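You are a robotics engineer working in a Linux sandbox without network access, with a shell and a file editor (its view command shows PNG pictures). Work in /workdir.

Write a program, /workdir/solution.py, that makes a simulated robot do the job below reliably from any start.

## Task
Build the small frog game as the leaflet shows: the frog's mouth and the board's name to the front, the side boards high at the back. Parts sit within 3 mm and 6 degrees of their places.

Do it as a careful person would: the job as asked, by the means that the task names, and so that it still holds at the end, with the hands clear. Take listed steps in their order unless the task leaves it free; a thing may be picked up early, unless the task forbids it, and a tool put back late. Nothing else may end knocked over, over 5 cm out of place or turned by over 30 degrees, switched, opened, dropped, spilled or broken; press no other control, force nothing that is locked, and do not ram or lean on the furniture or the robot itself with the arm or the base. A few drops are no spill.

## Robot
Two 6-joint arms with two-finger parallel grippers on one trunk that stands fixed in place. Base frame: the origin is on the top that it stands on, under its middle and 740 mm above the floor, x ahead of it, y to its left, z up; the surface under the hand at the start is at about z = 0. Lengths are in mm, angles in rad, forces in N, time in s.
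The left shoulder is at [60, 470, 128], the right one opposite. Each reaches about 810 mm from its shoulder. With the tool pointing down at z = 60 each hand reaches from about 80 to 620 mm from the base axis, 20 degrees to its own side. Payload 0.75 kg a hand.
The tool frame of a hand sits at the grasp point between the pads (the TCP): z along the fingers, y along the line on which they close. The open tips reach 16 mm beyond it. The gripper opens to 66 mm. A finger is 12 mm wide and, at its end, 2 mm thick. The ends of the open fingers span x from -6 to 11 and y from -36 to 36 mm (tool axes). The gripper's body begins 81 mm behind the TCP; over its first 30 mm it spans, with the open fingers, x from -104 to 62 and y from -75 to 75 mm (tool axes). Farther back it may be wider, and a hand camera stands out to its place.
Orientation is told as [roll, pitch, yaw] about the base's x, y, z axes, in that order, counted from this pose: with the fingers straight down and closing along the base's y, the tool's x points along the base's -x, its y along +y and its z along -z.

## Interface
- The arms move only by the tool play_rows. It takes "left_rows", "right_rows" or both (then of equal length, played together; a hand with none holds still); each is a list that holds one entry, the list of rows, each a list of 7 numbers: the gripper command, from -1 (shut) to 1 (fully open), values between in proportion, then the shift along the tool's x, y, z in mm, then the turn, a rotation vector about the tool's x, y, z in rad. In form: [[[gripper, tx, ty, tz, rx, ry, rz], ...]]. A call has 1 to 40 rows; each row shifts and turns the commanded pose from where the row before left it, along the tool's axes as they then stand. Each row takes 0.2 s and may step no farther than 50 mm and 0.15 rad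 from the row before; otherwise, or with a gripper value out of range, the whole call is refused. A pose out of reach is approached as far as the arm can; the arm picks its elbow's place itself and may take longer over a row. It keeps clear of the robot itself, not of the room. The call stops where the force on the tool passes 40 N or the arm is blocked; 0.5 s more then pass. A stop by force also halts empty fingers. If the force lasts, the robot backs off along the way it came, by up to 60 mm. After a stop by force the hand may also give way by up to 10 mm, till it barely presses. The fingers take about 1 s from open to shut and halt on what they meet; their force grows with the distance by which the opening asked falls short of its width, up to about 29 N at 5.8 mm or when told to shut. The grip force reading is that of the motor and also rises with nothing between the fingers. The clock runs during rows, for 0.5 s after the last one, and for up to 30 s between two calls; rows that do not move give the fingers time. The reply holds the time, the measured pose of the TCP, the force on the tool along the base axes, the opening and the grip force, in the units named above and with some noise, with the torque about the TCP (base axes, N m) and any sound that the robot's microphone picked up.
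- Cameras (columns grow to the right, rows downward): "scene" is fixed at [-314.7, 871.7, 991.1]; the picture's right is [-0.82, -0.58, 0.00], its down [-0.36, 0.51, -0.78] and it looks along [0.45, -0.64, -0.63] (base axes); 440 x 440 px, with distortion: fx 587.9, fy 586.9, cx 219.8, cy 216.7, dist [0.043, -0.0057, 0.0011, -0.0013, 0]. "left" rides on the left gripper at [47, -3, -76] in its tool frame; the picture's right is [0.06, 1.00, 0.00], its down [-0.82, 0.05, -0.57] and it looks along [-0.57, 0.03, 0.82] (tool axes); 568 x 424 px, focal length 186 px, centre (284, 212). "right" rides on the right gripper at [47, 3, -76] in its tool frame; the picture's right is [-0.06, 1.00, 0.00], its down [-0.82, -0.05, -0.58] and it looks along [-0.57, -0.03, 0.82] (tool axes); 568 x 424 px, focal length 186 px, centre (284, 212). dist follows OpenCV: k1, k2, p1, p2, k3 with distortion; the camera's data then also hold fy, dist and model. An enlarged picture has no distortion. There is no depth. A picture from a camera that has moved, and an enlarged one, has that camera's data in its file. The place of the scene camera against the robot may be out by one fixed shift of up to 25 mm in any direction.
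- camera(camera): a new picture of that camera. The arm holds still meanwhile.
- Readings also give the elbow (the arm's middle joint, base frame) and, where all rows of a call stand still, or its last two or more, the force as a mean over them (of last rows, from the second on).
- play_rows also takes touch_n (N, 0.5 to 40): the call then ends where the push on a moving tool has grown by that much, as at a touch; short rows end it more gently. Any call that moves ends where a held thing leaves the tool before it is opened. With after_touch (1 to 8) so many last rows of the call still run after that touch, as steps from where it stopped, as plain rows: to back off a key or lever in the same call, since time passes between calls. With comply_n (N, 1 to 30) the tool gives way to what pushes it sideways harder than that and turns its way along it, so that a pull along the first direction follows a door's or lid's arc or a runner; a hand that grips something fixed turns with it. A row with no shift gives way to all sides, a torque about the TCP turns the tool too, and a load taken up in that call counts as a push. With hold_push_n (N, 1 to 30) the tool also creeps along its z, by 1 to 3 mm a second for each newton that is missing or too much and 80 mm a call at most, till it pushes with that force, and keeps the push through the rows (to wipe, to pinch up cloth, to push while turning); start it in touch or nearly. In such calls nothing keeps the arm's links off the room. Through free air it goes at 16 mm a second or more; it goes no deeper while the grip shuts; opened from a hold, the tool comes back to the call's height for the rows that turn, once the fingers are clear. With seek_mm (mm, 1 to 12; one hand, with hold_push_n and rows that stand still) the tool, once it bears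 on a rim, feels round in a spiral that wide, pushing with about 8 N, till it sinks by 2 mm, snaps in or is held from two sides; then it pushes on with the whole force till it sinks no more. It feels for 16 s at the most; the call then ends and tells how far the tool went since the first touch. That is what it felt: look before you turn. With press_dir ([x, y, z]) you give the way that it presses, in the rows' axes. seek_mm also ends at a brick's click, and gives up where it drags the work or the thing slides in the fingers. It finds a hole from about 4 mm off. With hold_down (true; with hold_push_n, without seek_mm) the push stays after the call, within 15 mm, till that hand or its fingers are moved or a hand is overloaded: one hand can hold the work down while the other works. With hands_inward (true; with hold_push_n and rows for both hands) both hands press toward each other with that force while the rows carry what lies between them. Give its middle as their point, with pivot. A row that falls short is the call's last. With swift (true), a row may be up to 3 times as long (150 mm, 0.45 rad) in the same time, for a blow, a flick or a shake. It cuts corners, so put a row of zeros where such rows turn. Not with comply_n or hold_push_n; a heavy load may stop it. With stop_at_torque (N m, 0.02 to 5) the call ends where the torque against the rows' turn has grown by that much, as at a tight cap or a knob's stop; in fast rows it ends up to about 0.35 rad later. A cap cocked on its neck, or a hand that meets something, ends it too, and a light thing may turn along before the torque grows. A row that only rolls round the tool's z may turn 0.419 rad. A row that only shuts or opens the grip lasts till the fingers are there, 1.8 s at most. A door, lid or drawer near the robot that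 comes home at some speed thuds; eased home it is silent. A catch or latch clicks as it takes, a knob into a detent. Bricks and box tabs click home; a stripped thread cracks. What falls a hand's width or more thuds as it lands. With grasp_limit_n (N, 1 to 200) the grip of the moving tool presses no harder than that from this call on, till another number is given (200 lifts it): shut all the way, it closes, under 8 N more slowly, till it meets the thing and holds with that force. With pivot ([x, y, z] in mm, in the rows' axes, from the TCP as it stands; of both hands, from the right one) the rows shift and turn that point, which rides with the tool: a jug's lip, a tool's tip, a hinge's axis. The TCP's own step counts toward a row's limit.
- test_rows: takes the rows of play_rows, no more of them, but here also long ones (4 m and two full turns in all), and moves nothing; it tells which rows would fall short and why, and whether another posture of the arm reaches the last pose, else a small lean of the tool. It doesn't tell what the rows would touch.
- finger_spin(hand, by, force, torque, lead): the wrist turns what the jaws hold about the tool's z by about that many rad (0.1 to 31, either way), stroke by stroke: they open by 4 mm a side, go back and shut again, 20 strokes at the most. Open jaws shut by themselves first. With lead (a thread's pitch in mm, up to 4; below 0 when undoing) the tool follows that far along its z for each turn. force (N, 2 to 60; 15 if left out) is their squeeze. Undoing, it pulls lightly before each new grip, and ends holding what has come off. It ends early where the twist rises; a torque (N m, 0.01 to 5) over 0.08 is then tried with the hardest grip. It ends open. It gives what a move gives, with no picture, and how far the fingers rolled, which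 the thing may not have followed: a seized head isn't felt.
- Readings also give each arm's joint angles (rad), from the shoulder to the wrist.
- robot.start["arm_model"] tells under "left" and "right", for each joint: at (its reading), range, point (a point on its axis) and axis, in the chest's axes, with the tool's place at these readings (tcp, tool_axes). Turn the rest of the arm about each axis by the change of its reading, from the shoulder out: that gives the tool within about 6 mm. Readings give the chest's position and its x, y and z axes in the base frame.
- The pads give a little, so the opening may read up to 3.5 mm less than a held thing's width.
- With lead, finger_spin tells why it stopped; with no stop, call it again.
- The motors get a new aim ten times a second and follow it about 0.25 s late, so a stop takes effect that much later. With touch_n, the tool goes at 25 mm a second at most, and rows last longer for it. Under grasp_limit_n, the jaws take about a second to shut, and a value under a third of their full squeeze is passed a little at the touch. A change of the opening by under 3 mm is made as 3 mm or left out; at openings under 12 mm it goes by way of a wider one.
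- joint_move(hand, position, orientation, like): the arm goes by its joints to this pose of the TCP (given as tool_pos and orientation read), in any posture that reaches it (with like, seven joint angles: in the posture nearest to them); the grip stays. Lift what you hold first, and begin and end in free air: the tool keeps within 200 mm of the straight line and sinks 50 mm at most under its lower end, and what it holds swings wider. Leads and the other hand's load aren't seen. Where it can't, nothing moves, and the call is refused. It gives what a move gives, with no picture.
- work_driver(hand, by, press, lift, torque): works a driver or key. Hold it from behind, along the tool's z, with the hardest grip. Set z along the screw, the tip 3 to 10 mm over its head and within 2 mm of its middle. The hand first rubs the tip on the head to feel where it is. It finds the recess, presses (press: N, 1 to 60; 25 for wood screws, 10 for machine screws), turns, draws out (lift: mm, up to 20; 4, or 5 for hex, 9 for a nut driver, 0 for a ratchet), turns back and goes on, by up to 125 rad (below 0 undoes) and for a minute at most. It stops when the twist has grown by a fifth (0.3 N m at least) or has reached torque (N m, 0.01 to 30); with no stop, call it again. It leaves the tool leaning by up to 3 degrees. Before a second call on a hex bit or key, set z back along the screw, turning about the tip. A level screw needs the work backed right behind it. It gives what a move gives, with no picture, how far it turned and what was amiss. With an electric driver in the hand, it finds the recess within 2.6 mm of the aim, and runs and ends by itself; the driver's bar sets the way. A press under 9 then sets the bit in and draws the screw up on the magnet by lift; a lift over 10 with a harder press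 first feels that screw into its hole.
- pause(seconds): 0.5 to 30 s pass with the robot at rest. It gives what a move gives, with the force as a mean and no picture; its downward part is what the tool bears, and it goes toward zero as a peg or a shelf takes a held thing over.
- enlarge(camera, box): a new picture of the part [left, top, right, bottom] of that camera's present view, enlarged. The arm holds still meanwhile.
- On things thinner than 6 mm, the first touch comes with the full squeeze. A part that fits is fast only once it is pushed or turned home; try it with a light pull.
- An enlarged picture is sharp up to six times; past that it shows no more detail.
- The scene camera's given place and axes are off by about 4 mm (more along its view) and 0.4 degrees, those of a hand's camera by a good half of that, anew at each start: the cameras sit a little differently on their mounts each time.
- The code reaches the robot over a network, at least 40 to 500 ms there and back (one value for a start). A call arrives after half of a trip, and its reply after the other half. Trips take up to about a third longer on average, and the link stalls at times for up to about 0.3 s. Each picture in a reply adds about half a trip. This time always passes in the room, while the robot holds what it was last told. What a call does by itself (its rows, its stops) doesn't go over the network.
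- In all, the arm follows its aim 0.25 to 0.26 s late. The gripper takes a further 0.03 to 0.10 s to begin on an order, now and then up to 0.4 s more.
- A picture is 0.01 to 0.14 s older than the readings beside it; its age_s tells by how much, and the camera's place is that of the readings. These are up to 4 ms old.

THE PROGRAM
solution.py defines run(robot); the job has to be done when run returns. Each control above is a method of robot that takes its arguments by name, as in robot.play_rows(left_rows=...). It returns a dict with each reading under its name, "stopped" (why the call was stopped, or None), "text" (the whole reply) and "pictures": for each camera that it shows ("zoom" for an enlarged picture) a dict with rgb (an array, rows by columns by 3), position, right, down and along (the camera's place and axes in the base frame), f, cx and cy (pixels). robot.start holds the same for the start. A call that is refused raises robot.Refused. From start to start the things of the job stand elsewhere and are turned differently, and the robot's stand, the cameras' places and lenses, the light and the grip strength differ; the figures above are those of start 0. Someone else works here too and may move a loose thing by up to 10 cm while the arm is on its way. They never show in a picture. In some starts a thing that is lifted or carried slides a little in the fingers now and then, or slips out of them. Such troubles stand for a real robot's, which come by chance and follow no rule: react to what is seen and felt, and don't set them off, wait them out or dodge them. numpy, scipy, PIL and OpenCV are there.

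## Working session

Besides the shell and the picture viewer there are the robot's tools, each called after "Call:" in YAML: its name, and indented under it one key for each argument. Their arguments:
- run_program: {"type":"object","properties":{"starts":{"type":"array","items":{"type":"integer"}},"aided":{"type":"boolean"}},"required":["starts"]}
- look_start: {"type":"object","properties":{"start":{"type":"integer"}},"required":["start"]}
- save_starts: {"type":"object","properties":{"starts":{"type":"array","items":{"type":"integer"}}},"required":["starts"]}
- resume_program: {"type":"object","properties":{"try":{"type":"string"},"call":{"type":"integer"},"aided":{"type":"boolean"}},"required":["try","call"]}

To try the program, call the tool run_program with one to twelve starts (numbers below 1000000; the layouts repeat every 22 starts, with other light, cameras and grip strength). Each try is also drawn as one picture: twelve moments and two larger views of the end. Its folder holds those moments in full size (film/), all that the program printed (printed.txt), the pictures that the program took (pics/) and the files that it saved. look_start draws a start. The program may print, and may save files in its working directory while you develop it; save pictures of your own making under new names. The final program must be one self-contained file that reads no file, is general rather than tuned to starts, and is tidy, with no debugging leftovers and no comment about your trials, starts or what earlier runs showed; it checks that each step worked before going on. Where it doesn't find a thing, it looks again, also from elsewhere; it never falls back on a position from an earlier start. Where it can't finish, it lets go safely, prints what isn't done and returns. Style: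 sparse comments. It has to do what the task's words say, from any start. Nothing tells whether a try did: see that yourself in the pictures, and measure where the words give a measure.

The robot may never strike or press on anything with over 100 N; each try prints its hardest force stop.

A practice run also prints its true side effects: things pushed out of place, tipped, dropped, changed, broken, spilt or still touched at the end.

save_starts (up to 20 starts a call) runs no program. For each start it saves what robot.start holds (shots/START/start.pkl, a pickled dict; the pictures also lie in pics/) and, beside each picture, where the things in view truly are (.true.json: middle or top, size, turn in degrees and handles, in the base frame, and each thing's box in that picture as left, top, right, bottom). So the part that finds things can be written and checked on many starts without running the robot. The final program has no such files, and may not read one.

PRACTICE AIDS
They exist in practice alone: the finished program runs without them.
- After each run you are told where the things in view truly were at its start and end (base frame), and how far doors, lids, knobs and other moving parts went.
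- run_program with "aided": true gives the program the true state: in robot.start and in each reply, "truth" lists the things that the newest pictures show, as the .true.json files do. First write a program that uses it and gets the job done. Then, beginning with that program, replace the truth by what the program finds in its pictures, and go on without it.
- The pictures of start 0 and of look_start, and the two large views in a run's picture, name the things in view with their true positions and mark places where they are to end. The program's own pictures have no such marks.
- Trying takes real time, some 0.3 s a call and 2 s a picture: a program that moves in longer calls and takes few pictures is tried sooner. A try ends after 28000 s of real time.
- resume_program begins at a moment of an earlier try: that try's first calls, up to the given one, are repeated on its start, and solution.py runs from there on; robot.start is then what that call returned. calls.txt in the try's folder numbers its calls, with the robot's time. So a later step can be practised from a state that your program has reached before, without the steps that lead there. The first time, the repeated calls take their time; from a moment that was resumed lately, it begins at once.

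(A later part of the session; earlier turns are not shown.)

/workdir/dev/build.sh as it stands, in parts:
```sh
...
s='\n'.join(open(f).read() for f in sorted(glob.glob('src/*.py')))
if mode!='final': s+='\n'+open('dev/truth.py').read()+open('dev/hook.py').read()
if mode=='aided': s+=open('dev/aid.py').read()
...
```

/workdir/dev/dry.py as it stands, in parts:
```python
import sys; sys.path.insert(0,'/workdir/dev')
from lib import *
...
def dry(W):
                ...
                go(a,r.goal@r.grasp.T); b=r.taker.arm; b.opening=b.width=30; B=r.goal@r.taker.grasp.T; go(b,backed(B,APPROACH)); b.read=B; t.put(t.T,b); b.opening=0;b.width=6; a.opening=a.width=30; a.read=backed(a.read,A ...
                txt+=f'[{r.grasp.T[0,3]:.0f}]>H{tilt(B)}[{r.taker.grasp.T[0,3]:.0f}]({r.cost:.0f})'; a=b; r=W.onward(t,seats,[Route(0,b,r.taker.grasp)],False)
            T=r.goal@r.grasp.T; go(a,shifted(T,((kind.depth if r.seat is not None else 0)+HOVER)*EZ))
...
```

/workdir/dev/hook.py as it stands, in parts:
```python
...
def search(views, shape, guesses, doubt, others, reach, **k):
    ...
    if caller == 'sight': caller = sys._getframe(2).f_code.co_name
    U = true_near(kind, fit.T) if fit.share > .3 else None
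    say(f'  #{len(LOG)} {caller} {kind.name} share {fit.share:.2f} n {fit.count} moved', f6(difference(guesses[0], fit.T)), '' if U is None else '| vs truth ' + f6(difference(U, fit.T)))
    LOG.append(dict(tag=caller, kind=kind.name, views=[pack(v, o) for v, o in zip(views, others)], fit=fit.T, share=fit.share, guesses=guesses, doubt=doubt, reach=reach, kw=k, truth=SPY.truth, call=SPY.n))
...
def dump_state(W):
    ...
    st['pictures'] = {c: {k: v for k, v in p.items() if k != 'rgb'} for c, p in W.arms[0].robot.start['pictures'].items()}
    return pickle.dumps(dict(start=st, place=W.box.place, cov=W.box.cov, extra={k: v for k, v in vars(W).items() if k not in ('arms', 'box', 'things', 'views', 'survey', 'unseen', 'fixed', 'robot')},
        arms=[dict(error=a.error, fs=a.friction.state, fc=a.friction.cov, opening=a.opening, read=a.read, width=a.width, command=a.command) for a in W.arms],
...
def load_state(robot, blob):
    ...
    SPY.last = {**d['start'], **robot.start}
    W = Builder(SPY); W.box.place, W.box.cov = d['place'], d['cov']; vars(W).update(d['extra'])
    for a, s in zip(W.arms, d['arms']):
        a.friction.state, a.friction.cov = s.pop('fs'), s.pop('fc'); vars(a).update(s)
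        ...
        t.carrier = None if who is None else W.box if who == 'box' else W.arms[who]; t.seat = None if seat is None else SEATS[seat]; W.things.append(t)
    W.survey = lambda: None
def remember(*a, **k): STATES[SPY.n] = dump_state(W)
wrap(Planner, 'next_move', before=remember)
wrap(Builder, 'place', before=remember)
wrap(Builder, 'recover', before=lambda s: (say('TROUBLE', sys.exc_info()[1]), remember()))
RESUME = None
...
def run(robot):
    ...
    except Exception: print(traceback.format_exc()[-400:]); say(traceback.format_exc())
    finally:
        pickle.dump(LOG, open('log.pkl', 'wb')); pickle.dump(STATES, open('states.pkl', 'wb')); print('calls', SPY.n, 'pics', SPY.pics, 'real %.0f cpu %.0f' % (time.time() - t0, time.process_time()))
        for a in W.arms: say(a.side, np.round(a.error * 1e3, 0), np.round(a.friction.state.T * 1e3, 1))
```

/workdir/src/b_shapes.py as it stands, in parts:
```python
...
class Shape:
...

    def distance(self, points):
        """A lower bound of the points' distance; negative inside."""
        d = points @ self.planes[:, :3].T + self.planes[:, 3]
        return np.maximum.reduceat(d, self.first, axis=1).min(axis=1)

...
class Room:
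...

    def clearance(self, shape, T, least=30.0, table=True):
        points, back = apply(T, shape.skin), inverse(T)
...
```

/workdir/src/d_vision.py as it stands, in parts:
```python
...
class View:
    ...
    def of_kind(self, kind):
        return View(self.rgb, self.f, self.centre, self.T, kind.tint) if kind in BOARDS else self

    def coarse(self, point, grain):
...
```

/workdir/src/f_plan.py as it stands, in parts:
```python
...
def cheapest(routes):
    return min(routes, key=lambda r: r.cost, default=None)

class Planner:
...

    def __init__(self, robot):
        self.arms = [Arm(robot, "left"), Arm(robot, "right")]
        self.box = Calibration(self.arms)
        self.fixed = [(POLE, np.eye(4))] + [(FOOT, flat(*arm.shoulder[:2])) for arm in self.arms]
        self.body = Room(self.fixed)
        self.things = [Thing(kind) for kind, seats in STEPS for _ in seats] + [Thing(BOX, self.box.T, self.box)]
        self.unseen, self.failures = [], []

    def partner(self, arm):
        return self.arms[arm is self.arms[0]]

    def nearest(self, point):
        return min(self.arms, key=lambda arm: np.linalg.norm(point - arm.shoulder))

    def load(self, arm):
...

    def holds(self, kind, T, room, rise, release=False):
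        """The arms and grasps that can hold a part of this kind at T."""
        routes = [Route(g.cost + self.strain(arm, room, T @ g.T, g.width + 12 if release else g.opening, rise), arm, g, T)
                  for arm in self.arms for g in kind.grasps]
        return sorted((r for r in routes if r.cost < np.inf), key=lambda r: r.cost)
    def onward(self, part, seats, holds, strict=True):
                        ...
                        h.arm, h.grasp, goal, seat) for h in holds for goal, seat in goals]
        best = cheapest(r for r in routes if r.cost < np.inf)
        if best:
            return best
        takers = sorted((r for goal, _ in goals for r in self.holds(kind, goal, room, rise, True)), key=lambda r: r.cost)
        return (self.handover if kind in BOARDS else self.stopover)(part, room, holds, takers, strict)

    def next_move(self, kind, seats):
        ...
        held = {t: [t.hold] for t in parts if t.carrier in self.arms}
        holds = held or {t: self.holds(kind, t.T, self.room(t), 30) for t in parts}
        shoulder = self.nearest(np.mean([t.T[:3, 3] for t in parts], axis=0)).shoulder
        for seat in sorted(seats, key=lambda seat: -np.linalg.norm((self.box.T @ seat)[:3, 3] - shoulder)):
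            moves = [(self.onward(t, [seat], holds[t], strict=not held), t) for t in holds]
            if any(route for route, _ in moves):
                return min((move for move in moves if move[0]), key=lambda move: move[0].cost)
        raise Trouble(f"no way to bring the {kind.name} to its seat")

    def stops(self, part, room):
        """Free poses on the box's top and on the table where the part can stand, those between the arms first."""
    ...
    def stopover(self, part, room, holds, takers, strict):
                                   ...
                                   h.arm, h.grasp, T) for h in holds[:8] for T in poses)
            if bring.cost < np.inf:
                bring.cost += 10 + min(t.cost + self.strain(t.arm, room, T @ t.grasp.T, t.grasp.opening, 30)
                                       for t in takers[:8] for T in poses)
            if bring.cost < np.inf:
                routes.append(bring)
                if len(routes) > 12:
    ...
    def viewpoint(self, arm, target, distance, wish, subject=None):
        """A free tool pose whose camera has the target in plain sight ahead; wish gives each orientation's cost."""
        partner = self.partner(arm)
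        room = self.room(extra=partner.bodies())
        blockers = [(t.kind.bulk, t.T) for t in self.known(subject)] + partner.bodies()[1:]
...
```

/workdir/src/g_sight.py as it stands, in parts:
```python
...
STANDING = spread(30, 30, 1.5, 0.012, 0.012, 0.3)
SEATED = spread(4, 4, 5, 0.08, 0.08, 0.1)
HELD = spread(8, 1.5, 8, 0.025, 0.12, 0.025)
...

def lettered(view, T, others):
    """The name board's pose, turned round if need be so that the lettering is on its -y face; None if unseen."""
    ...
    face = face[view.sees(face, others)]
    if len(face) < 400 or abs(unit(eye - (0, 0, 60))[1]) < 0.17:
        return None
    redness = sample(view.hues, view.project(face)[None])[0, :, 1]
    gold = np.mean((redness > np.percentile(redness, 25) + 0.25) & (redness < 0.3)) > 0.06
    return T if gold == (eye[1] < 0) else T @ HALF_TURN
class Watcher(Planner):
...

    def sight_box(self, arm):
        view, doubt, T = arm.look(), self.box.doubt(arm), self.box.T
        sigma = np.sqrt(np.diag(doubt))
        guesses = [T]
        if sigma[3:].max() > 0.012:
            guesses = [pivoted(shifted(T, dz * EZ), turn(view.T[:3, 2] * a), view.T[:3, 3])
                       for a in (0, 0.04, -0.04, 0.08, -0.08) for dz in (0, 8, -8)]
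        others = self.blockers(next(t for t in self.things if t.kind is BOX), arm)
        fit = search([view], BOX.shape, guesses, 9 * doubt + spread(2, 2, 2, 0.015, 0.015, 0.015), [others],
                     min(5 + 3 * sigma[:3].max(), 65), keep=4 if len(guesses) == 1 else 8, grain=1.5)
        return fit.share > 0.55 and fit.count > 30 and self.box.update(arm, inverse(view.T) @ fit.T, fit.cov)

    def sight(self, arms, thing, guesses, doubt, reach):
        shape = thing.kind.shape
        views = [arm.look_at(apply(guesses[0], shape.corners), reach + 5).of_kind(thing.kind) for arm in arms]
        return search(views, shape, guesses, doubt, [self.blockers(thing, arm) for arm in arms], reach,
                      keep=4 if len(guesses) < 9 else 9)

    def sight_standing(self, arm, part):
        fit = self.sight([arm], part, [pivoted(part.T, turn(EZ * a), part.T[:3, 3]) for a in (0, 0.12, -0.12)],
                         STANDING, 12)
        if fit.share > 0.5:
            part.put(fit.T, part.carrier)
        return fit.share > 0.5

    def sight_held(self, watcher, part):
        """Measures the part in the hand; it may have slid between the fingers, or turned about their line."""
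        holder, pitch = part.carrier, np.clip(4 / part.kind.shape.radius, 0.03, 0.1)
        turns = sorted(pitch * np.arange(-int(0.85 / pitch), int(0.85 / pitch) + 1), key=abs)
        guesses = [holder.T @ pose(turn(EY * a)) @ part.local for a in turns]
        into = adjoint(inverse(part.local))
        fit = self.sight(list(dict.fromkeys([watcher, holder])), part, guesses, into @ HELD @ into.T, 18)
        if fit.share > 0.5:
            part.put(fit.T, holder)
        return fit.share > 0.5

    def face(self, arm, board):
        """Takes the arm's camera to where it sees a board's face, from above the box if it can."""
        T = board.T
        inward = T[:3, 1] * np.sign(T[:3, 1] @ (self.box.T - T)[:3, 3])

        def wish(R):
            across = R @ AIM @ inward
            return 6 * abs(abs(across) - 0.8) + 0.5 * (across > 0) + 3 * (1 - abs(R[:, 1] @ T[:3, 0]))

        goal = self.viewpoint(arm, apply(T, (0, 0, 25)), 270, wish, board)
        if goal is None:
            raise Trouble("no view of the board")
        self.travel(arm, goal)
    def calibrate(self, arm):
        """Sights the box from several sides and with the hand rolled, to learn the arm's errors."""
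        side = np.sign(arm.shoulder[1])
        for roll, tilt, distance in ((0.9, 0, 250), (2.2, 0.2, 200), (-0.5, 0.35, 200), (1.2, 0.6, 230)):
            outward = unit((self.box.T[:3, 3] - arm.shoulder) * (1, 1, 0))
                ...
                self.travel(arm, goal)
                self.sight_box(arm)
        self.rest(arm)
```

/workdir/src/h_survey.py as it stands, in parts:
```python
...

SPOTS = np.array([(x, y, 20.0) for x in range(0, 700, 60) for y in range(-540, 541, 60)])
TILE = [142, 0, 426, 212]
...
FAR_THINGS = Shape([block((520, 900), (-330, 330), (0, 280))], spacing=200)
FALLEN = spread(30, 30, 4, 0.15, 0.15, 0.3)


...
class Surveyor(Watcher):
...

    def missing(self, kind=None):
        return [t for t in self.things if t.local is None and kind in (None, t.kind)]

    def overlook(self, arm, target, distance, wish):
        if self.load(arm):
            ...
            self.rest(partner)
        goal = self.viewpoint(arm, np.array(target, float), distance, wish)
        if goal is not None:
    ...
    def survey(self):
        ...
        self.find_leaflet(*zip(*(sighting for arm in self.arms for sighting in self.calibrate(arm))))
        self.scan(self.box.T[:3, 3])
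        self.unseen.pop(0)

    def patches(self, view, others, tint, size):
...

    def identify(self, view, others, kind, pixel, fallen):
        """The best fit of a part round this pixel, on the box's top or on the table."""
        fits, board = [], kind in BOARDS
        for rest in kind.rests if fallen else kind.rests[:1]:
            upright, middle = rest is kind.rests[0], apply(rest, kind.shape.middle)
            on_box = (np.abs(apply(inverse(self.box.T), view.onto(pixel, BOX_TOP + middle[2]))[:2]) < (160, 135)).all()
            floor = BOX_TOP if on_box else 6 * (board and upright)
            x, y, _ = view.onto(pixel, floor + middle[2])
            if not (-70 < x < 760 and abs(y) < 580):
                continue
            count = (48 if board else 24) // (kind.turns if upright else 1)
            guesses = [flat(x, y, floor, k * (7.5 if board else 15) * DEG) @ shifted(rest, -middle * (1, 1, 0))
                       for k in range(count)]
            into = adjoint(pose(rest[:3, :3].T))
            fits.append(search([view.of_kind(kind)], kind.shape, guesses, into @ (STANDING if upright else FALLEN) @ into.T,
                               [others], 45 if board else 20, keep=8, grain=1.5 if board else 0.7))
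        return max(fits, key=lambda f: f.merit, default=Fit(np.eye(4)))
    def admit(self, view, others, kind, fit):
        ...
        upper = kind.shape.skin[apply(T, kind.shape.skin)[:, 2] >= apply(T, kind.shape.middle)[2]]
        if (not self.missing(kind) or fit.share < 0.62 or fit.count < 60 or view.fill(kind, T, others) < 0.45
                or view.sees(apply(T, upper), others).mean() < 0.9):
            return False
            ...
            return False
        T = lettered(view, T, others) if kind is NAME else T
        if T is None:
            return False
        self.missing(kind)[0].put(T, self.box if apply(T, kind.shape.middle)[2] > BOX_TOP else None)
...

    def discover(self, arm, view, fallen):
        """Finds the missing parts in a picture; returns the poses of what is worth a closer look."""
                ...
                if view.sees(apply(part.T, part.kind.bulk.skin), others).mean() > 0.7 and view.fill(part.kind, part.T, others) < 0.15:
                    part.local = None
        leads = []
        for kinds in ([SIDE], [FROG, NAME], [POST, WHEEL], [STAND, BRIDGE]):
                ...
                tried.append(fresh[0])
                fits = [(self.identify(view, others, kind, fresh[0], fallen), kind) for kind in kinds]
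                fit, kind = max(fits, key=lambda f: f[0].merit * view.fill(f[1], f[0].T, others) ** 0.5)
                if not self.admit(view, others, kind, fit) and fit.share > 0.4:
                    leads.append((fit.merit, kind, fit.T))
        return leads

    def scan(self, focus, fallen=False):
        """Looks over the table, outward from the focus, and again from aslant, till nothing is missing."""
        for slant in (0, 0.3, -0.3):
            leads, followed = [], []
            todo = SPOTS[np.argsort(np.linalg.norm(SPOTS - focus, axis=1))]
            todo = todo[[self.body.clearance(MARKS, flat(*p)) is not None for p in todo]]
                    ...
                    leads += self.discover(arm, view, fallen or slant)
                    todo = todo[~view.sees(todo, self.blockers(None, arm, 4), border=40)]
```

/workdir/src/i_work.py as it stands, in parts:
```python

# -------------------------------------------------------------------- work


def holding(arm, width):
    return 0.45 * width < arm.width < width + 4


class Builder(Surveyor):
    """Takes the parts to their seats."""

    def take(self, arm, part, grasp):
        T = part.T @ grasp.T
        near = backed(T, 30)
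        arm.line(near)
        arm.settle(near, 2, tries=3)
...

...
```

```bash
cd /workdir && grep -h "grip .* 0 ->" runs/016*/log.txt runs/017_start4/log.txt runs/020*/log.txt | awk '{print $NF}' | tr '\n' ' '; grep -h STOP runs/01[0-7]*/log.txt | cut -c1-170 | sort | uniq | head -12; python - <<'P'
import sys; sys.path.insert(0,'/workdir/dev')
from sub import sub
s=open('src/h_survey.py').read()
s=s[:s.index('    def scan(self')]+'''    def close_look(self, kind, T, slant):
        """Takes a camera over a part, tilted about the part's x; returns the arm, or None."""
        target = apply(T, kind.shape.middle)
        along = unit(T[:3, 0] * (1, 1, 0)) if abs(T[2, 0]) < 0.9 else EX
        sight = turn(along * slant) @ -EZ
        for arm in sorted(self.arms, key=lambda arm: np.linalg.norm(target - arm.shoulder)):
            if self.overlook(arm, target, 280 if kind in BOARDS else 200,
                             lambda R: 12 * (1 - R @ AIM @ sight) + 3 * (kind in BOARDS) * (1 - abs(R[:, 1] @ along))):
                return arm
        return None

    def scan(self):
        """Looks over the table, outward from where something was lost, till nothing is missing."""
        focus, self.lost = self.lost, None
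        sight = unit(np.array([(0, 0, -1), (0.3, 0.15, -1), (-0.2, -0.3, -1)][self.vain_scans % 3]))
        todo = SPOTS[np.argsort(np.linalg.norm((SPOTS - focus)[:, :2], axis=1))]
        todo = todo[Room(self.fixed + [(t.kind.bulk, t.T) for t in self.known() if t.kind is LEAFLET]).distance(todo) > 15]
        leads, followed = [], []

        def visits(kind, T):
            return sum(k is kind and near(T, F, 35, np.pi) for k, F in followed)

        while self.missing():
            leads = [(merit, kind, T) for merit, kind, T in leads if self.missing(kind) and visits(kind, T) < 2
                     and not any(near(T, t.T, 22, np.pi) for t in self.known() if t.kind.tint)]
            if leads and len(followed) < 20:
                leads.sort(key=lambda lead: lead[0])
                _, kind, T = leads.pop()
                arm = self.close_look(kind, T, 0.35 * (-1) ** len(followed))
                followed.append((kind, T))
            elif len(todo):
                spot, todo = todo[0], todo[1:]
                arm = self.nearest(spot)
                arm = arm if self.overlook(arm, spot, 300, lambda R: 6 * (1 - R @ AIM @ sight)) else None
            else:
                self.vain_scans += 1
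                raise Trouble("not found: " + ", ".join(t.kind.name for t in self.missing()))
            if arm:
                view = arm.look(TILE)
                leads += self.discover(arm, view)
                todo = todo[~view.sees(todo, self.blockers(None, arm, 4), border=40) | (self.floor(todo) > 0) & ~view.sees(
                    todo + BOX_TOP * EZ, self.blockers(None, arm, 4), border=40)]
'''
open('src/h_survey.py','w').write(s)
sub('src/h_survey.py',
("SPOTS = np.array([(x, y, 20.0) for x in range(0, 700, 60) for y in range(-540, 541, 60)])","SPOTS = block(range(0, 700, 60), range(-540, 541, 60), (20,))"),
('''    def missing(self, kind=None):
''','''    def __init__(self, robot):
        super().__init__(robot)
        self.lost, self.vain_scans, self.falls = None, 0, False

    def lose(self, part):
        self.lost, self.falls = part.T[:3, 3], True
        part.local = part.carrier = part.seat = None

    def floor(self, points):
        """The height of what lies under these points: the box's top or the table."""
        return BOX_TOP * (np.abs(apply(inverse(self.box.T), points)[..., :2]) < (160, 135)).all(axis=-1)

    def missing(self, kind=None):
'''),
("""        self.scan(self.box.T[:3, 3])
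        self.unseen.pop(0)
""","""        self.lost = self.box.T[:3, 3]
"""),
("def identify(self, view, others, kind, pixel, fallen):","def identify(self, view, others, kind, pixel):"),
("kind.rests if fallen else","kind.rests if self.falls or self.vain_scans else"),
("""            on_box = (np.abs(apply(inverse(self.box.T), view.onto(pixel, BOX_TOP + middle[2]))[:2]) < (160, 135)).all()
            floor = BOX_TOP if on_box else 6 * (board and upright)
""","""            floor = self.floor(view.onto(pixel, BOX_TOP + middle[2])) or 6 * (board and upright)
"""),
("""            count = (48 if board else 24) // (kind.turns if upright else 1)
            guesses = [flat(x, y, floor, k * (7.5 if board else 15) * DEG) @ shifted(rest, -middle * (1, 1, 0))
                       for k in range(count)]
""","""            yaws = np.arange(0, 360 / (kind.turns if upright else 1), 7.5 if board else 15) * DEG
            guesses = [flat(x, y, floor, yaw) @ shifted(rest, dx * EX - middle * (1, 1, 0))
                       for yaw in yaws for dx in ((0, 60, -60) if board else (0,))]
"""),
("45 if board else 20, keep=8,","40 if board else 20, keep=15 if board else 8,"),
("fit.share < 0.62 or fit.count < 60 or view.fill(kind, T, others) < 0.45\n","fit.share < (0.8 if kind in BOARDS else 0.66) or fit.count < 100\n                or view.fill(kind, T, others) < 0.45"),
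("0.45                or view.sees(apply(T, upper), others).mean() < 0.9):","0.45 or view.sees(apply(T, upper), others).mean() < 0.9):"),
("""        T = lettered(view, T, others) if kind is NAME else T
        if T is None:
""","""        T = lettered(view, T, others) if kind is NAME else T
        if T is None or kind is SIDE and not shows_face(view, T):
"""),
("def discover(self, arm, view, fallen):","def discover(self, arm, view):"),
("""                    part.local = None
""","""                    part.local = part.carrier = None
"""),
("""kind, fresh[0], fallen), kind) for kind in kinds]""","""kind, fresh[0]), kind) for kind in kinds
                        if kind is not NAME or self.missing(NAME)]"""),
("""                if not self.admit(view, others, kind, fit) and fit.share > 0.4:
""","""                if not self.admit(view, others, kind, fit) and fit.count > 40 and (
                        fit.share * view.fill(kind, fit.T, others) > (0.2 if self.vain_scans else 0.27)):
"""),
("""                todo = todo[~view.sees(todo, self.blockers(None, arm, 4), border=40) | (self.floor(todo) > 0) & ~view.sees(
                    todo + BOX_TOP * EZ, self.blockers(None, arm, 4), border=40)]
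""","""                todo = todo[~view.sees(todo, self.blockers(None, arm, 4), border=40)]
"""),
("""        leads, followed = [], []
""","""        todo[:, 2] += self.floor(todo)
        leads, followed = [], []
"""),
("""        focus, self.lost = self.lost, None
""",""),
("(SPOTS - focus)","(SPOTS - self.lost)"),
("""                self.vain_scans += 1
""","""                self.lost, self.vain_scans = None, self.vain_scans + 1
"""))
open('src/h_survey.py','a').write("        self.lost = None\n")
sub('src/b_shapes.py',("    def clearance(self, shape, T, least","""    def distance(self, points):
        return np.min([shape.distance(apply(into, points)) for shape, into, _ in self.items], axis=0)

    def clearance(self, shape, T, least"""))
sub('src/d_vision.py',
("""        return View(self.rgb, self.f, self.centre, self.T, kind.tint) if kind in BOARDS else self
""","""        if kind in BOARDS and kind not in self.maps:
            self.maps[kind] = View(self.rgb, self.f, self.centre, self.T, kind.tint)
        return self.maps.get(kind, self)
"""))
s=open('src/g_sight.py').read()
a,b=s.index("    def sight_box(self"),s.index("    def face(self")
s=s[:a]+'''    def sight_box(self, arm):
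        """Measures the box against the arm; returns the picture, or None if the box isn't where it was."""
        view, doubt, T = arm.look(), self.box.doubt(arm), self.box.T
        sigma = np.sqrt(np.diag(doubt))
        guesses = [T]
        if sigma[3:].max() > 0.012:
            guesses = [pivoted(shifted(T, dz * EZ), turn(view.T[:3, 2] * a), view.T[:3, 3])
                       for a in (0, 0.04, -0.04, 0.08, -0.08) for dz in (0, 8, -8)]
        others = self.blockers(next(t for t in self.things if t.kind is BOX), arm)
        fit = search([view], BOX.shape, guesses, 9 * doubt + spread(2, 2, 2, 0.015, 0.015, 0.015), [others],
                     min(8 + 3 * sigma[:3].max(), 65), keep=4 if len(guesses) == 1 else 8, grain=1.5)
        if fit.share < 0.55 or fit.count < 30:
            return None
        seen = inverse(view.T) @ fit.T
        if not self.box.update(arm, seen, fit.cov):
            self.box.put_box(T)
            if not self.box.update(arm, seen, fit.cov):
                return None
        return View(view.rgb, view.f, view.centre, arm.T @ arm.lens())

    def sight(self, arms, part, rounds, doubt, reach):
        """The best fit from these rounds of guesses; a good one ends the search."""
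        shape, best = part.kind.shape, Fit(part.T)
        views = [arm.look_at(apply(part.T, shape.corners), reach + 12).of_kind(part.kind) for arm in arms]
        others = [self.blockers(part, arm) for arm in arms]
        for guesses in rounds:
            fit = search(views, shape, guesses, doubt, others, reach, keep=4 if len(guesses) < 9 else 9)
            best = max(best, fit, key=lambda f: f.merit)
            if best.share > (0.8 if part.kind in BOARDS else 0.68):
                break
        if best.count < 20 or views[0].fill(part.kind, best.T, others[0]) < 0.15:
            return Fit(part.T)
        if part.kind is NAME and best.share > 0.6 and (T := lettered(views[0], best.T, others[0])) is not None:
            best.T = T
        return best

    def sight_standing(self, arm, part):
        rounds = [[pivoted(part.T, turn(EZ * a), part.T[:3, 3]) for a in turns]
                  for turns in ((0, 0.12, -0.12), (0.25, -0.25, 0.4, -0.4))]
        fit = self.sight([arm], part, rounds, resting(part.T), 16)
        if fit.share > 0.55:
            part.put(fit.T, part.carrier)
        return fit.share > 0.55

    def sight_held(self, watcher, part):
        """Measures the part in the hand; it may have slid between the fingers, or turned about their line."""
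        holder, board = part.carrier, part.kind in BOARDS
        pitch = np.clip(4 / part.kind.shape.radius, 0.03, 0.1)
        turns = sorted(pitch * np.arange(-int(0.85 / pitch), int(0.85 / pitch) + 1), key=abs)
        down = holder.T[:3, :3] @ unit(holder.T[2, :3] * (-1, 0, -1))
        rounds = [[shifted(holder.T @ pose(turn(EY * a)) @ part.local, down * slide) for slide in slides for a in turns]
                  for slides in ((0,), (10, 20, 30, -10))]
        rounds += [[T @ HALF_TURN for T in rounds[0]]] if part.kind is SIDE else []
        into = adjoint(inverse(part.local))
        fit = self.sight(list(dict.fromkeys([watcher, holder])), part, rounds, into @ HELD @ into.T, 25 if board else 18)
        seen = fit.share > (0.6 if board else 0.5)
        if seen:
            part.put(fit.T, holder)
        return seen

'''+s[b:]
open('src/g_sight.py','w').write(s)
sub('src/g_sight.py',
("SEATED = spread(","FALLEN = spread(30, 30, 4, 0.15, 0.15, 0.3)\nSEATED = spread("),
("def lettered(",'''def resting(T):
    """The doubt about a part that rests at T, in its own axes."""
    into = adjoint(pose(T[:3, :3].T))
    return into @ (STANDING if lean_of(T) < 0.03 else FALLEN) @ into.T


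def shows_face(view, T):
    return abs(unit(apply(inverse(T), view.T[:3, 3]) - (0, 0, 50))[1]) > 0.17


def lettered('''),
("abs(unit(eye - (0, 0, 60))[1]) < 0.17:","not shows_face(view, T):"),
("""            return 6 * abs(abs(across) - 0.8) + 0.5 * (across > 0) + 3 * (1 - abs(R[:, 1] @ T[:3, 0]))""",
"""            return 6 * abs(abs(across) - 0.8) + 0.5 * (across > 0) + 3 * (1 - abs(R[:, 1] @ T[:3, 0]))"""),
("""        side = np.sign(arm.shoulder[1])
""","""        side, sightings = np.sign(arm.shoulder[1]), []
"""),
("""                self.sight_box(arm)
        self.rest(arm)
""","""                if view := self.sight_box(arm):
                    sightings.append((view, self.blockers(None, arm)))
        self.rest(arm)
        if len(sightings) < 2:
            raise Trouble(f"the {arm.side} camera doesn't make out the box")
        return sightings
"""))
sub('src/h_survey.py',("FALLEN = spread(30, 30, 4, 0.15, 0.15, 0.3)\n",""),
("""            into = adjoint(pose(rest[:3, :3].T))
""",""),("into @ (STANDING if upright else FALLEN) @ into.T,\n                               [others], ","resting(rest), [others],\n                               "))
sub('src/f_plan.py',
("""        best = cheapest(r for r in routes if r.cost < np.inf)
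        if best:
            return best
""","""        best = cheapest(routes)
        if not holds or best and best.cost < 16:
            return best
"""),
("""        return (self.handover if kind in BOARDS else self.stopover)(part, room, holds, takers, strict)
""","""        return cheapest([best, (self.handover if kind in BOARDS else self.stopover)(part, room, holds, takers, strict)])
"""),
("    return min(routes, key=lambda r: r.cost, default=None)","    return min((r for r in routes if r and r.cost < np.inf), key=lambda r: r.cost, default=None)"),
("""    def holds(self, kind, T, room, rise, release=False):""","""    def holds(self, kind, T, room, rise, strict, release=False):"""),
("""g.opening, rise), arm, g, T)
                  for arm""","""g.opening, rise, strict),
                        arm, g, T) for arm"""),
("self.holds(kind, goal, room, rise, True))","self.holds(kind, goal, room, rise, strict, True))"),
("""        holds = held or {t: self.holds(kind, t.T, self.room(t), 30) for t in parts}
        shoulder = self.nearest(np.mean([t.T[:3, 3] for t in parts], axis=0)).shoulder
        for seat in sorted(seats, key=lambda seat: -np.linalg.norm((self.box.T @ seat)[:3, 3] - shoulder)):
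            moves = [(self.onward(t, [seat], holds[t], strict=not held), t) for t in holds]
            if any(route for route, _ in moves):
                return min((move for move in moves if move[0]), key=lambda move: move[0].cost)
""","""        shoulder = self.nearest(np.mean([t.T[:3, 3] for t in parts], axis=0)).shoulder
        for strict in (False,) if held else (True, False):
            holds = held or {t: self.holds(kind, t.T, self.room(t), 30, strict) for t in parts}
            for seat in sorted(seats, key=lambda seat: -np.linalg.norm((self.box.T @ seat)[:3, 3] - shoulder)):
                moves = [(route, t) for t in holds if (route := self.onward(t, [seat], holds[t], strict))]
                if moves:
                    return min(moves, key=lambda move: move[0].cost)
"""),
("""            if bring.cost < np.inf:
                bring.cost += 10 + min(t.cost + self.strain(t.arm, room, T @ t.grasp.T, t.grasp.opening, 30)
                                       for t in takers[:8] for T in poses)
            if bring.cost < np.inf:
""","""            if bring:
                bring.cost += 10 + min(t.cost + self.strain(t.arm, room, T @ t.grasp.T, t.grasp.opening, 30, strict)
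                                       for t in takers[:8] for T in poses)
            if bring and bring.cost < np.inf:
"""))
s=open('src/i_work.py').read()
low=s[s.index("    def lower(self"):s.index("    def place(self")]
open('src/i_work.py','w').write('''
# -------------------------------------------------------------------- work

PATIENCE = 14


def holding(arm, width):
    return 0.35 * width < arm.width < width + 4


class Builder(Surveyor):
    """Takes the parts to their seats."""

    def __init__(self, robot):
        super().__init__(robot)
        self.surveyed, self.box_lost, self.aim, self.inspected = False, False, None, []

    def take(self, arm, part, grasp):
        T = part.T @ grasp.T
        if not arm.reaches(T):
            raise Trouble(f"the {part.kind.name} is too near the robot for that grasp")
        before = backed(T, 45)
        arm.line(before)
        arm.settle(before, 2, tries=3)
        arm.follow(line(before, T, 6))
        if arm.settle(T, 1.5, tries=2) > 6:
            raise Trouble(f"the hand doesn't get round the {part.kind.name}")
        off = difference(arm.T, T) * (1, 0, 1, 0, 1, 0)
        arm.grip(0)
        if not holding(arm, grasp.width):
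            self.let_go(arm, grasp.opening)
            raise Trouble(f"the {part.kind.name} was missed")
        part.carrier, part.local, part.width = arm, step(off) @ inverse(grasp.T), grasp.width

    def let_go(self, arm, opening):
        arm.relax()
        arm.grip(min(opening, FULL_OPEN))
        arm.friction.unsettle(0.005)
        arm.line(backed(arm.T, APPROACH), 8)

    def pick(self, part, route):
        arm, grasp, planned = route.arm, route.grasp, part.T
        self.aim = arm, planned @ grasp.T
        self.rest(self.partner(arm))
        arm.opening = grasp.opening
        self.travel(arm, backed(planned @ grasp.T, APPROACH))
        if part.carrier is self.box:
            self.sight_box(arm)
        if not self.sight_standing(arm, part):
            self.lose(part)
            raise Trouble(f"the {part.kind.name} isn't where it was")
        room = self.room(part)
        if not near(part.T, planned, 25, 0.3) or self.strain(arm, room, part.T @ grasp.T, grasp.opening, 30, False) == np.inf:
            raise Trouble(f"the {part.kind.name} has moved")
        self.take(arm, part, grasp)
        arm.friction.unsettle(0.008)
        rise = next((h for h in (80, 55) if self.strain(arm, room, arm.T, part.width, h, False) < np.inf), 30)
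        arm.line(shifted(arm.T, rise * EZ), 8)

    def hand_over(self, board, route):
        giver, taker, grasp = route.arm, route.taker.arm, route.taker.grasp
        self.aim = giver, route.goal @ inverse(board.local)
        self.rest(taker)
        self.travel(*self.aim)
        self.face(taker, board)
        if not self.sight_held(taker, board):
            raise Trouble("the board isn't seen in the hand")
        T = board.T @ grasp.T
        if (self.strain(taker, self.room(board), T, grasp.opening, 0, False) == np.inf
                or min(self.clearance(taker, Room(giver.bodies()), backed(T, d), 30) for d in (0, APPROACH)) < 12):
            raise Trouble("the board has shifted in the hand")
        self.aim = taker, T
        taker.opening = grasp.opening
        self.travel(taker, backed(T, APPROACH))
        self.take(taker, board, grasp)
        self.let_go(giver, grasp.opening)
        self.rest(giver)

'''+low+'''    def place(self, part, route):
        arm, kind, seating = route.arm, part.kind, route.seat is not None
        depth = kind.depth * seating
        seat = inverse(self.box.T) @ route.goal
        on_box = route.goal[2, 3] > BOX_TOP - 1

        def hover(height):
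            return shifted(self.box.T @ seat, height * EZ) @ inverse(part.local)

        self.aim = arm, hover(0)
        watcher = self.partner(arm) if kind in BOARDS else arm
        self.rest(self.partner(arm))
        self.travel(arm, hover(depth + HOVER))
        self.box.nudge_box()
        if watcher is not arm:
            self.face(watcher, part)
            self.sight_box(watcher)
        for looks in range(4):
            if on_box and not self.sight_box(arm):
                self.box_lost = True
                raise Trouble("the box isn't where it was")
            if not self.sight_held(watcher, part) and seating:
                raise Trouble(f"the {kind.name} isn't seen in the hand")
            if looks and near(arm.T, hover(depth + 10), 9, 0.05):
                break
            if not near(arm.T, hover(depth + 10), 70, 0.15) or self.strain(
                    arm, self.room(part), hover(0), part.width + 12, depth + 10, False) == np.inf:
                self.aim = None
                raise Trouble(f"the {kind.name} has shifted in the hand")
            arm.settle(hover(depth + 10), 2, tries=2)
        if not arm.reaches(hover(0)):
            raise Trouble("that place is too near the robot")
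        try:
            down = self.lower(arm, part, self.box.T @ seat, depth)
        except Stopped:
            down = False
        if not down:
            arm.follow(line(arm.T, shifted(arm.T, (hover(depth + 10) - arm.T)[2, 3] * EZ), 5), free=False)
            raise Trouble(f"the {kind.name} won't go in")
        part.put(self.box.T @ seat, self.box if on_box else None)
        part.seat = route.seat
        self.let_go(arm, part.width + 12)
        if seating:
            self.inspect(part, watcher)

    def inspect(self, part, arm=None):
        """Looks, from up to three sides, whether the part sits on its seat; one that doesn't is loose again."""
        rounds = [[part.T], [shifted(part.T, z * EZ) for z in np.arange(4, part.kind.depth + 4, 6)]]
        fits = []
        for slant in (None, 0.4, -0.4)[arm is None:]:
            arm = arm if slant is None else self.close_look(part.kind, part.T, slant, part)
            if arm and self.sight_box(arm):
                fits.append(self.sight([arm], part, rounds, SEATED, 12))
                if fits[-1].share > 0.45 and near(fits[-1].T, part.T, 2.6, 5 * DEG):
                    return
        if len(fits) > 1:
            fit = max(fits, key=lambda f: f.merit)
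            if fit.share > 0.55:
                part.put(fit.T, self.box)
                part.seat = None
            else:
                self.lose(part)
            raise Trouble(f"the {part.kind.name} doesn't sit right")

    def free_seats(self):
        steps = [(kind, [s for s in seats if not any(t.seat is s for t in self.things)]) for kind, seats in STEPS]
        return [(kind, seats) for kind, seats in steps if seats]

    def advance(self):
        """Does the next thing that is due; tells whether the job is done."""
        due, unchecked = self.free_seats(), [t for t in self.things if t.seat is not None and t not in self.inspected]
        if not self.surveyed:
            self.survey()
            self.surveyed = True
        elif self.box_lost:
            self.find_box()
            self.box_lost = False
        elif self.lost is not None:
            self.scan()
        elif due:
            held = [t.kind for t in self.things if t.carrier in self.arms]
            kind, seats = next((d for d in due if d[0] in held), due[0])
            if not any(t.kind is kind and t.seat is None for t in self.known()):
                self.lost = self.box.T[:3, 3]
                return False
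            self.unseen = [item for item in self.unseen if item[0] is not LOW_THINGS]
            route, part = self.next_move(kind, seats)
            if part.carrier not in self.arms:
                self.pick(part, route)
            (self.hand_over if route.taker else self.place)(part, route)
        else:
            for part in unchecked:
                self.inspect(part)
                self.inspected.append(part)
            for arm in self.arms:
                self.rest(arm)
            return True
        return False

    def recover(self):
        """Notes what has left a hand, and draws an empty hand back from what it's close to."""
        for arm in self.arms:
            part = self.load(arm)
            arm.relax()
            if part and not holding(arm, part.width):
                print(f"the {part.kind.name} has slipped out of the hand")
                self.lose(part)
            if not self.load(arm):
                arm.grip(FULL_OPEN if part else max(arm.opening, min(arm.width + 12, FULL_OPEN)))
                if self.clearance(arm, self.room(), arm.T, arm.width) < 12 and arm.slack(backed(arm.T, 55)) > 0:
                    arm.line(backed(arm.T, 55), 8)

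    def put_down(self, arm):
        part = self.load(arm)
        if part:
            room = self.room(part)
            T = next(T for poses in self.stops(part, room) for T in poses
                     if self.strain(arm, room, T @ inverse(part.local), part.width + 12, HOVER, False) < np.inf)
            self.travel(arm, shifted(T @ inverse(part.local), HOVER * EZ))
            self.lower(arm, part, T, 0)
            part.put(T)
            self.let_go(arm, part.width + 12)
        self.rest(arm)

    def attempt(self, action, *arguments):
        self.aim = None
        try:
            return action(*arguments)
        except (Trouble, StopIteration, self.arms[0].robot.Refused) as trouble:
            print(trouble)
            self.failures += [self.aim] if self.aim else []
            if action != self.recover:
                self.attempt(self.recover)
            return False

    def build(self):
        most, tries = 0, 0
        while tries < PATIENCE:
            if self.attempt(self.advance):
                print("the frog game is built")
                return
            seated = sum(t.seat is not None for t in self.things)
            most, tries = max(most, seated), 0 if seated > most else tries + 1
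        for arm in self.arms:
            self.attempt(self.put_down, arm)
        print("not in place:", ", ".join(f"{len(seats)} x {kind.name}" for kind, seats in self.free_seats()) or "unchecked")


def run(robot):
    Builder(robot).build()
''')
sub('src/h_survey.py',
("def overlook(self, arm, target, distance, wish):","def overlook(self, arm, target, distance, wish, subject=None):"),
("np.array(target, float), distance, wish)","np.array(target, float), distance, wish, subject)"),
("def close_look(self, kind, T, slant):","def close_look(self, kind, T, slant, subject=None):"),
("""        for arm in sorted(self.arms, key=lambda arm: np.linalg.norm(target - arm.shoulder)):
            if self.overlook(arm, target, 280 if kind in BOARDS else 200,
                             lambda R: 12 * (1 - R @ AIM @ sight) + 3 * (kind in BOARDS) * (1 - abs(R[:, 1] @ along))):
""","""
        def wish(R):
            return 12 * (1 - R @ AIM @ sight) + 3 * (kind in BOARDS) * (1 - abs(R[:, 1] @ along))

        for arm in sorted(self.arms, key=lambda arm: np.linalg.norm(target - arm.shoulder)):
            if self.overlook(arm, target, 280 if kind in BOARDS else 200, wish, subject):
"""),
("""        partner = self.partner(arm)
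        if np.linalg.norm(partner.T[:3, 3] - target) < 450:""","""        partner = self.partner(arm)
        if np.linalg.norm((partner.T[:3, 3] - target)[:2]) < 400:"""))
sub('dev/dry.py',("W.onward(t,seats,[Route(0,b,r.taker.grasp)],False)","W.onward(t,seats,[Route(0,b,r.taker.grasp)],False)"))
sub('dev/hook.py',
("wrap(Builder, 'recover', before=lambda s: (say('TROUBLE', sys.exc_info()[1]), remember()))","""wrap(Builder, 'recover', before=lambda s: (say('TROUBLE', sys.exc_info()[1], 't %.0f' % SPY.last['time']), remember()))
wrap(Surveyor, 'scan', before=lambda s: (say('SCAN', s.lost, [t.kind.name for t in s.missing()]), remember()))
def log_tile(s, arm, view):
    LOG.append(dict(tag='tile', kind=None, views=[pack(view, s.blockers(None, arm))], share=0, truth=SPY.truth, call=SPY.n, side=arm.side, box=s.box.T, known=[(t.kind.name, t.T) for t in s.known()]))
    say(f'  #{len(LOG)-1} tile', arm.side, view.T[:3, 3], [(t['name'], t['centre'], t['yaw'], t['tilt']) for t in SPY.truth or [] if t['tilt'] > 3])
wrap(Surveyor, 'discover', before=log_tile)
def log_admit(s, r, view, others, kind, fit):
    U = true_near(kind, fit.T)
    if r or fit.share > .5 and fit.count > 40: say('   ', 'ADMIT' if r else 'lead', kind.name, 'share %.2f n %d fill %.2f' % (fit.share, fit.count, view.fill(kind, fit.T, others)), fit.T[:3, 3], '' if U is None else '| vs truth ' + f6(difference(U, fit.T)))
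wrap(Surveyor, 'admit', log_admit)
wrap(Surveyor, 'find_leaflet', lambda s, r, *a: say('LEAFLET', [t.T[:3, 3] if true_near(LEAFLET, t.T) is None else f6(difference(true_near(LEAFLET, t.T), t.T)) for t in s.known() if t.kind is LEAFLET]))"""),
("""    U = true_near(kind, fit.T) if fit.share > .3 else None
""","""    if caller == 'identify' or kind is LEAFLET: return fit
    U = true_near(kind, fit.T) if fit.share > .3 else None
"""),
("'survey', 'unseen', 'fixed', 'robot')},","'survey', 'unseen', 'fixed', 'robot', 'body', 'failures', 'aim', 'inspected')},"),
("    W.survey = lambda: None\n",""),
("vars(W).update(d['extra'])\n","vars(W).update(d['extra']); W.things = []\n"),
("""    finally:
""","""    finally:
        say('END', [(t['name'], t['centre'], t['yaw'], t['tilt']) for t in SPY.truth or []])
"""))
P
dev/build.sh dev; python -m pyflakes solution.py 2>/dev/null | head; cat > /tmp/t.py <<'P'
import sys; sys.path.insert(0,'/workdir/dev')
from lib import *
for run in sorted(r.split('/')[-1] for r in glob.glob('/workdir/runs/021_*') if '14' not in r)+['017_start4']:
    L=runlog(run) if run!='021_start1' else None; s=int(run.split('start')[1]); TT=truth_things(ALL[s]); U=next(T for k,T in TT if k is NAME); out=[]
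    for i,e in enumerate(L):
        if e['tag']!='tile': continue
        (v,),_,(o,)=entry(e); o=o+[(k.bulk,T,0) for k,T in TT if k in (SIDE,HOLDER)]
        if v.sees(apply(U,NAME.shape.skin),o).mean()<.4: continue
        f=search([v.of_kind(NAME)],NAME.shape,[U],STANDING,[o],18); r=lettered(v,f.T,o)
        eye = apply(inverse(f.T), v.T[:3, 3]); face = apply(f.T, block(np.arange(-90, 91, 3), [3.5 * np.sign(eye[1])], np.arange(40, 80, 2))); face = face[v.sees(face, o)]
        if r is not None:
            red = sample(v.hues, v.project(face)[None])[0, :, 1]
            out.append(f"{'F' if eye[1]<0 else 'B'} {np.mean((red > np.percentile(red, 25) + 0.25) & (red < 0.3)):.2f} sh{f.share:.2f} {'ok' if r is f.T else 'WRONG'}")
    print(run,out)
P
python /tmp/t.py
```

```text
5.5 25.2 15.1 17.4 25.2 25.2 25.0 25.2 25.0 5.2 4.9 5.2 33.3 5.6 15.5 14.5 16.8 25.1 25.1 25.1 25.1 25.1 5.3 0.0 5.0 [177] STOP stopped in row 2 (right hand): it sank and bears again, or is held from two sides; the commanded pose is now the measured one
[185] STOP stopped in row 2 (right hand): it sank and bears again, or is held from two sides; the commanded pose is now the measured one
[193] STOP stopped in row 2 (right hand): it sank and bears again, or is held from two sides; the commanded pose is now the measured one
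[48] STOP stopped in row 6 (right hand): the held thing left the tool; the commanded pose is now the measured one
[67] STOP stopped in row 9 (right hand): the force on the tool passed its limit at 40 N (the readings are from after the stop); the commanded pose is now the measured one
dev 1801 lines
021_start0 ['B 0.00 sh0.98 ok']
021_start10 ['F 0.48 sh0.96 ok']
021_start11 []
021_start16 ['F 0.41 sh0.90 ok']
021_start17 ['B 0.00 sh0.99 ok']
021_start19 []
021_start3 []
021_start5 ['F 0.46 sh0.97 ok', 'B 0.00 sh0.96 ok']
021_start7 []
021_start8 []
021_start9 ['F 0.39 sh0.98 ok']
017_start4 ['F 0.51 sh0.96 ok']
```

```bash
cd /workdir && sed -i 's/(redness < 0.3)) > 0.06/(redness < 0.3)) > 0.15/' src/g_sight.py && dev/build.sh dev
```

```text
dev 1801 lines
```

Call:
run_program:
  starts: [14,6,5]
  aided: true

```text
start 14: the program ran to its end; ended at 2178 s after 1015 calls; force stops 0; side effects: fg back is still touched; picture: runs/022_start14/film.png
truly, at the start (base frame, mm): frog game box middle [318.0, 60.0, 44.0], turned 87.0 degrees; grooved corner post middle [93.0, -250.0, 35.0], turned 23.0 degrees; grooved corner post middle [356.0, -257.0, 35.0], turned 144.0 degrees; grooved corner post middle [356.0, -422.0, 35.0], turned 117.0 degrees; grooved corner post middle [101.0, -167.0, 35.0], turned 63.0 degrees; green name board middle [361.0, 398.0, 60.0], turned 2.0 degrees; red side board middle [362.0, 350.0, 40.0], turned 2.0 degrees; red side board middle [364.0, 302.0, 40.0], turned 2.0 degrees; green iron frog middle [231.0, -196.0, 30.0], turned -92.0 degrees; black mill stand middle [256.0, -410.0, 22.0], turned 78.0 degrees; brass paddle wheel middle [335.0, -349.0, 15.0], turned -62.0 degrees; black iron bridge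 middle [255.0, -300.0, 19.0], turned -118.0 degrees; black iron bridge middle [449.0, -233.0, 19.0], turned 79.0 degrees; frog game leaflet middle [637.0, 156.0, 133.0], turned -97.0 degrees; wooden board holder middle [362.0, 350.0, 10.0], turned -88.0 degrees
truly, at the end (base frame, mm): frog game box middle [347.0, 49.0, 44.0], turned 99.0 degrees; grooved corner post middle [208.0, 171.0, 105.0], turned -171.0 degrees; grooved corner post middle [254.0, -111.0, 105.0], turned -168.0 degrees; grooved corner post middle [486.0, -73.0, 105.0], turned -171.0 degrees; grooved corner post middle [441.0, 209.0, 105.0], turned 99.0 degrees; green name board middle [177.0, 25.0, 68.0], turned -179.0 degrees; red side board middle [362.0, 352.0, 40.0], turned 2.0 degrees; red side board middle [364.0, 304.0, 40.0], turned 2.0 degrees; green iron frog middle [340.0, 48.0, 100.0], turned 99.0 degrees; black mill stand middle [411.0, 59.0, 92.0], turned -81.0 degrees; brass paddle wheel middle [410.0, 60.0, 103.0], turned -81.0 degrees; black iron bridge middle [391.0, 149.0, 89.0], turned -81.0 degrees; black iron bridge middle [421.0, -32.0, 89.0], turned -81.0 degrees; wooden board holder middle [362.0, 352.0, 10.0], turned -88.0 degrees
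the paddle wheel doesn't sit right
the paddle wheel doesn't sit right
the paddle wheel doesn't sit right
the paddle wheel doesn't sit right
the paddle wheel doesn't sit right
the paddle wheel doesn't sit right
the post has shifted in the hand
the name board doesn't sit right
the name board has shifted in the hand
the name board doesn't sit right
the name board has shifted in the hand
the name board doesn't sit right
the name board has shifted in the hand
the name board doesn't sit right
the name board has shifted in the hand
the name board doesn't sit right
the name board has shifted in the hand
the name board doesn't sit right
stopped in row 25 (left hand): the held thing left the tool; the commanded pose is now the measured one
the name board has slipped out of the hand
not found: name board
not in place: 1 x name board, 2 x side board
calls 1015 pics 323 real 3600 cpu 314

start 6: the program ran to its end; ended at 1007 s after 549 calls; force stops 0; side effects: none; picture: runs/022_start6/film.png
truly, at the start (base frame, mm): frog game box middle [265.0, -6.0, 44.0], turned 17.0 degrees; grooved corner post middle [396.0, -238.0, 35.0], turned -148.0 degrees; grooved corner post middle [449.0, -216.0, 35.0], turned 76.0 degrees; grooved corner post middle [508.0, -219.0, 35.0], turned 49.0 degrees; grooved corner post middle [456.0, -283.0, 35.0], turned -76.0 degrees; green name board middle [335.0, 354.0, 60.0], turned 8.0 degrees; red side board middle [341.0, 307.0, 40.0], turned 8.0 degrees; red side board middle [348.0, 259.0, 40.0], turned 8.0 degrees; green iron frog middle [244.0, -264.0, 30.0], turned -86.0 degrees; black mill stand middle [318.0, -245.0, 22.0], turned -90.0 degrees; brass paddle wheel middle [140.0, -281.0, 15.0], turned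 76.0 degrees; black iron bridge middle [348.0, -458.0, 19.0], turned -132.0 degrees; black iron bridge middle [517.0, -352.0, 19.0], turned -167.0 degrees; frog game leaflet middle [605.0, 47.0, 133.0], turned -82.0 degrees; wooden board holder middle [341.0, 307.0, 10.0], turned -82.0 degrees
truly, at the end (base frame, mm): frog game box middle [265.0, -6.0, 44.0], turned 17.0 degrees; grooved corner post middle [94.0, 66.0, 105.0], turned 17.0 degrees; grooved corner post middle [436.0, -77.0, 105.0], turned 17.0 degrees; grooved corner post middle [162.0, -161.0, 105.0], turned 20.0 degrees; grooved corner post middle [367.0, 148.0, 105.0], turned -73.0 degrees; green name board middle [231.0, 106.0, 124.0], turned 17.0 degrees; red side board middle [127.0, -46.0, 104.0], turned 106.0 degrees; red side board middle [401.0, 36.0, 104.0], turned 107.0 degrees; green iron frog middle [262.0, 1.0, 100.0], turned 17.0 degrees; black mill stand middle [283.0, -68.0, 92.0], turned -163.0 degrees; brass paddle wheel middle [283.0, -67.0, 103.0], turned 17.0 degrees; black iron bridge middle [370.0, -36.0, 89.0], turned 17.0 degrees; black iron bridge middle [194.0, -90.0, 89.0], turned -164.0 degrees; wooden board holder middle [342.0, 305.0, 10.0], turned -82.0 degrees
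stopped in row 8 (right hand): the held thing left the tool; the commanded pose is now the measured one
the post has slipped out of the hand
the paddle wheel doesn't sit right
the post doesn't sit right
the frog game is built
calls 549 pics 182 real 1396 cpu 138

start 5: the program ran to its end; ended at 2894 s after 1277 calls; force stops 0; side effects: none; picture: runs/022_start5/film.png
truly, at the start (base frame, mm): frog game box middle [301.0, -15.0, 44.0], turned -91.0 degrees; grooved corner post middle [315.0, -252.0, 35.0], turned -70.0 degrees; grooved corner post middle [32.0, -98.0, 35.0], turned -166.0 degrees; grooved corner post middle [414.0, -242.0, 35.0], turned -93.0 degrees; grooved corner post middle [486.0, -233.0, 35.0], turned 150.0 degrees; green name board middle [182.0, 316.0, 60.0], turned 10.0 degrees; red side board middle [191.0, 269.0, 40.0], turned 10.0 degrees; red side board middle [200.0, 222.0, 40.0], turned 10.0 degrees; green iron frog middle [228.0, -246.0, 30.0], turned -109.0 degrees; black mill stand middle [266.0, -455.0, 22.0], turned -83.0 degrees; brass paddle wheel middle [162.0, -347.0, 15.0], turned -66.0 degrees; black iron bridge middle [100.0, -95.0, 19.0], turned -15.0 degrees; black iron bridge middle [349.0, -378.0, 19.0], turned -114.0 degrees; wooden board holder middle [191.0, 269.0, 10.0], turned -80.0 degrees
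truly, at the end (base frame, mm): frog game box middle [301.0, -15.0, 44.0], turned -91.0 degrees; grooved corner post middle [185.0, 130.0, 105.0], turned -92.0 degrees; grooved corner post middle [421.0, 126.0, 105.0], turned -88.0 degrees; grooved corner post middle [416.0, -159.0, 105.0], turned 91.0 degrees; grooved corner post middle [181.0, -156.0, 105.0], turned 86.0 degrees; green name board middle [419.0, -16.0, 124.0], turned -91.0 degrees; red side board middle [299.0, -158.0, 104.0], turned -1.0 degrees; red side board middle [303.0, 128.0, 104.0], turned -1.0 degrees; green iron frog middle [309.0, -16.0, 100.0], turned -91.0 degrees; black mill stand middle [236.0, -14.0, 92.0], turned -91.0 degrees; brass paddle wheel middle [237.0, -15.0, 103.0], turned 89.0 degrees; black iron bridge middle [239.0, -106.0, 89.0], turned 88.0 degrees; black iron bridge middle [242.0, 78.0, 89.0], turned -91.0 degrees; wooden board holder middle [191.0, 271.0, 10.0], turned -80.0 degrees
the paddle wheel is too near the robot for that grasp
the paddle wheel is too near the robot for that grasp
the side board doesn't sit right
the side board has moved
the side board doesn't sit right
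the side board isn't where it was
not found: side board
not found: side board
not found: side board
not found: side board
not found: side board
not found: side board
not found: side board
not found: side board
not in place: 1 x side board
calls 1277 pics 483 real 3050 cpu 405
```

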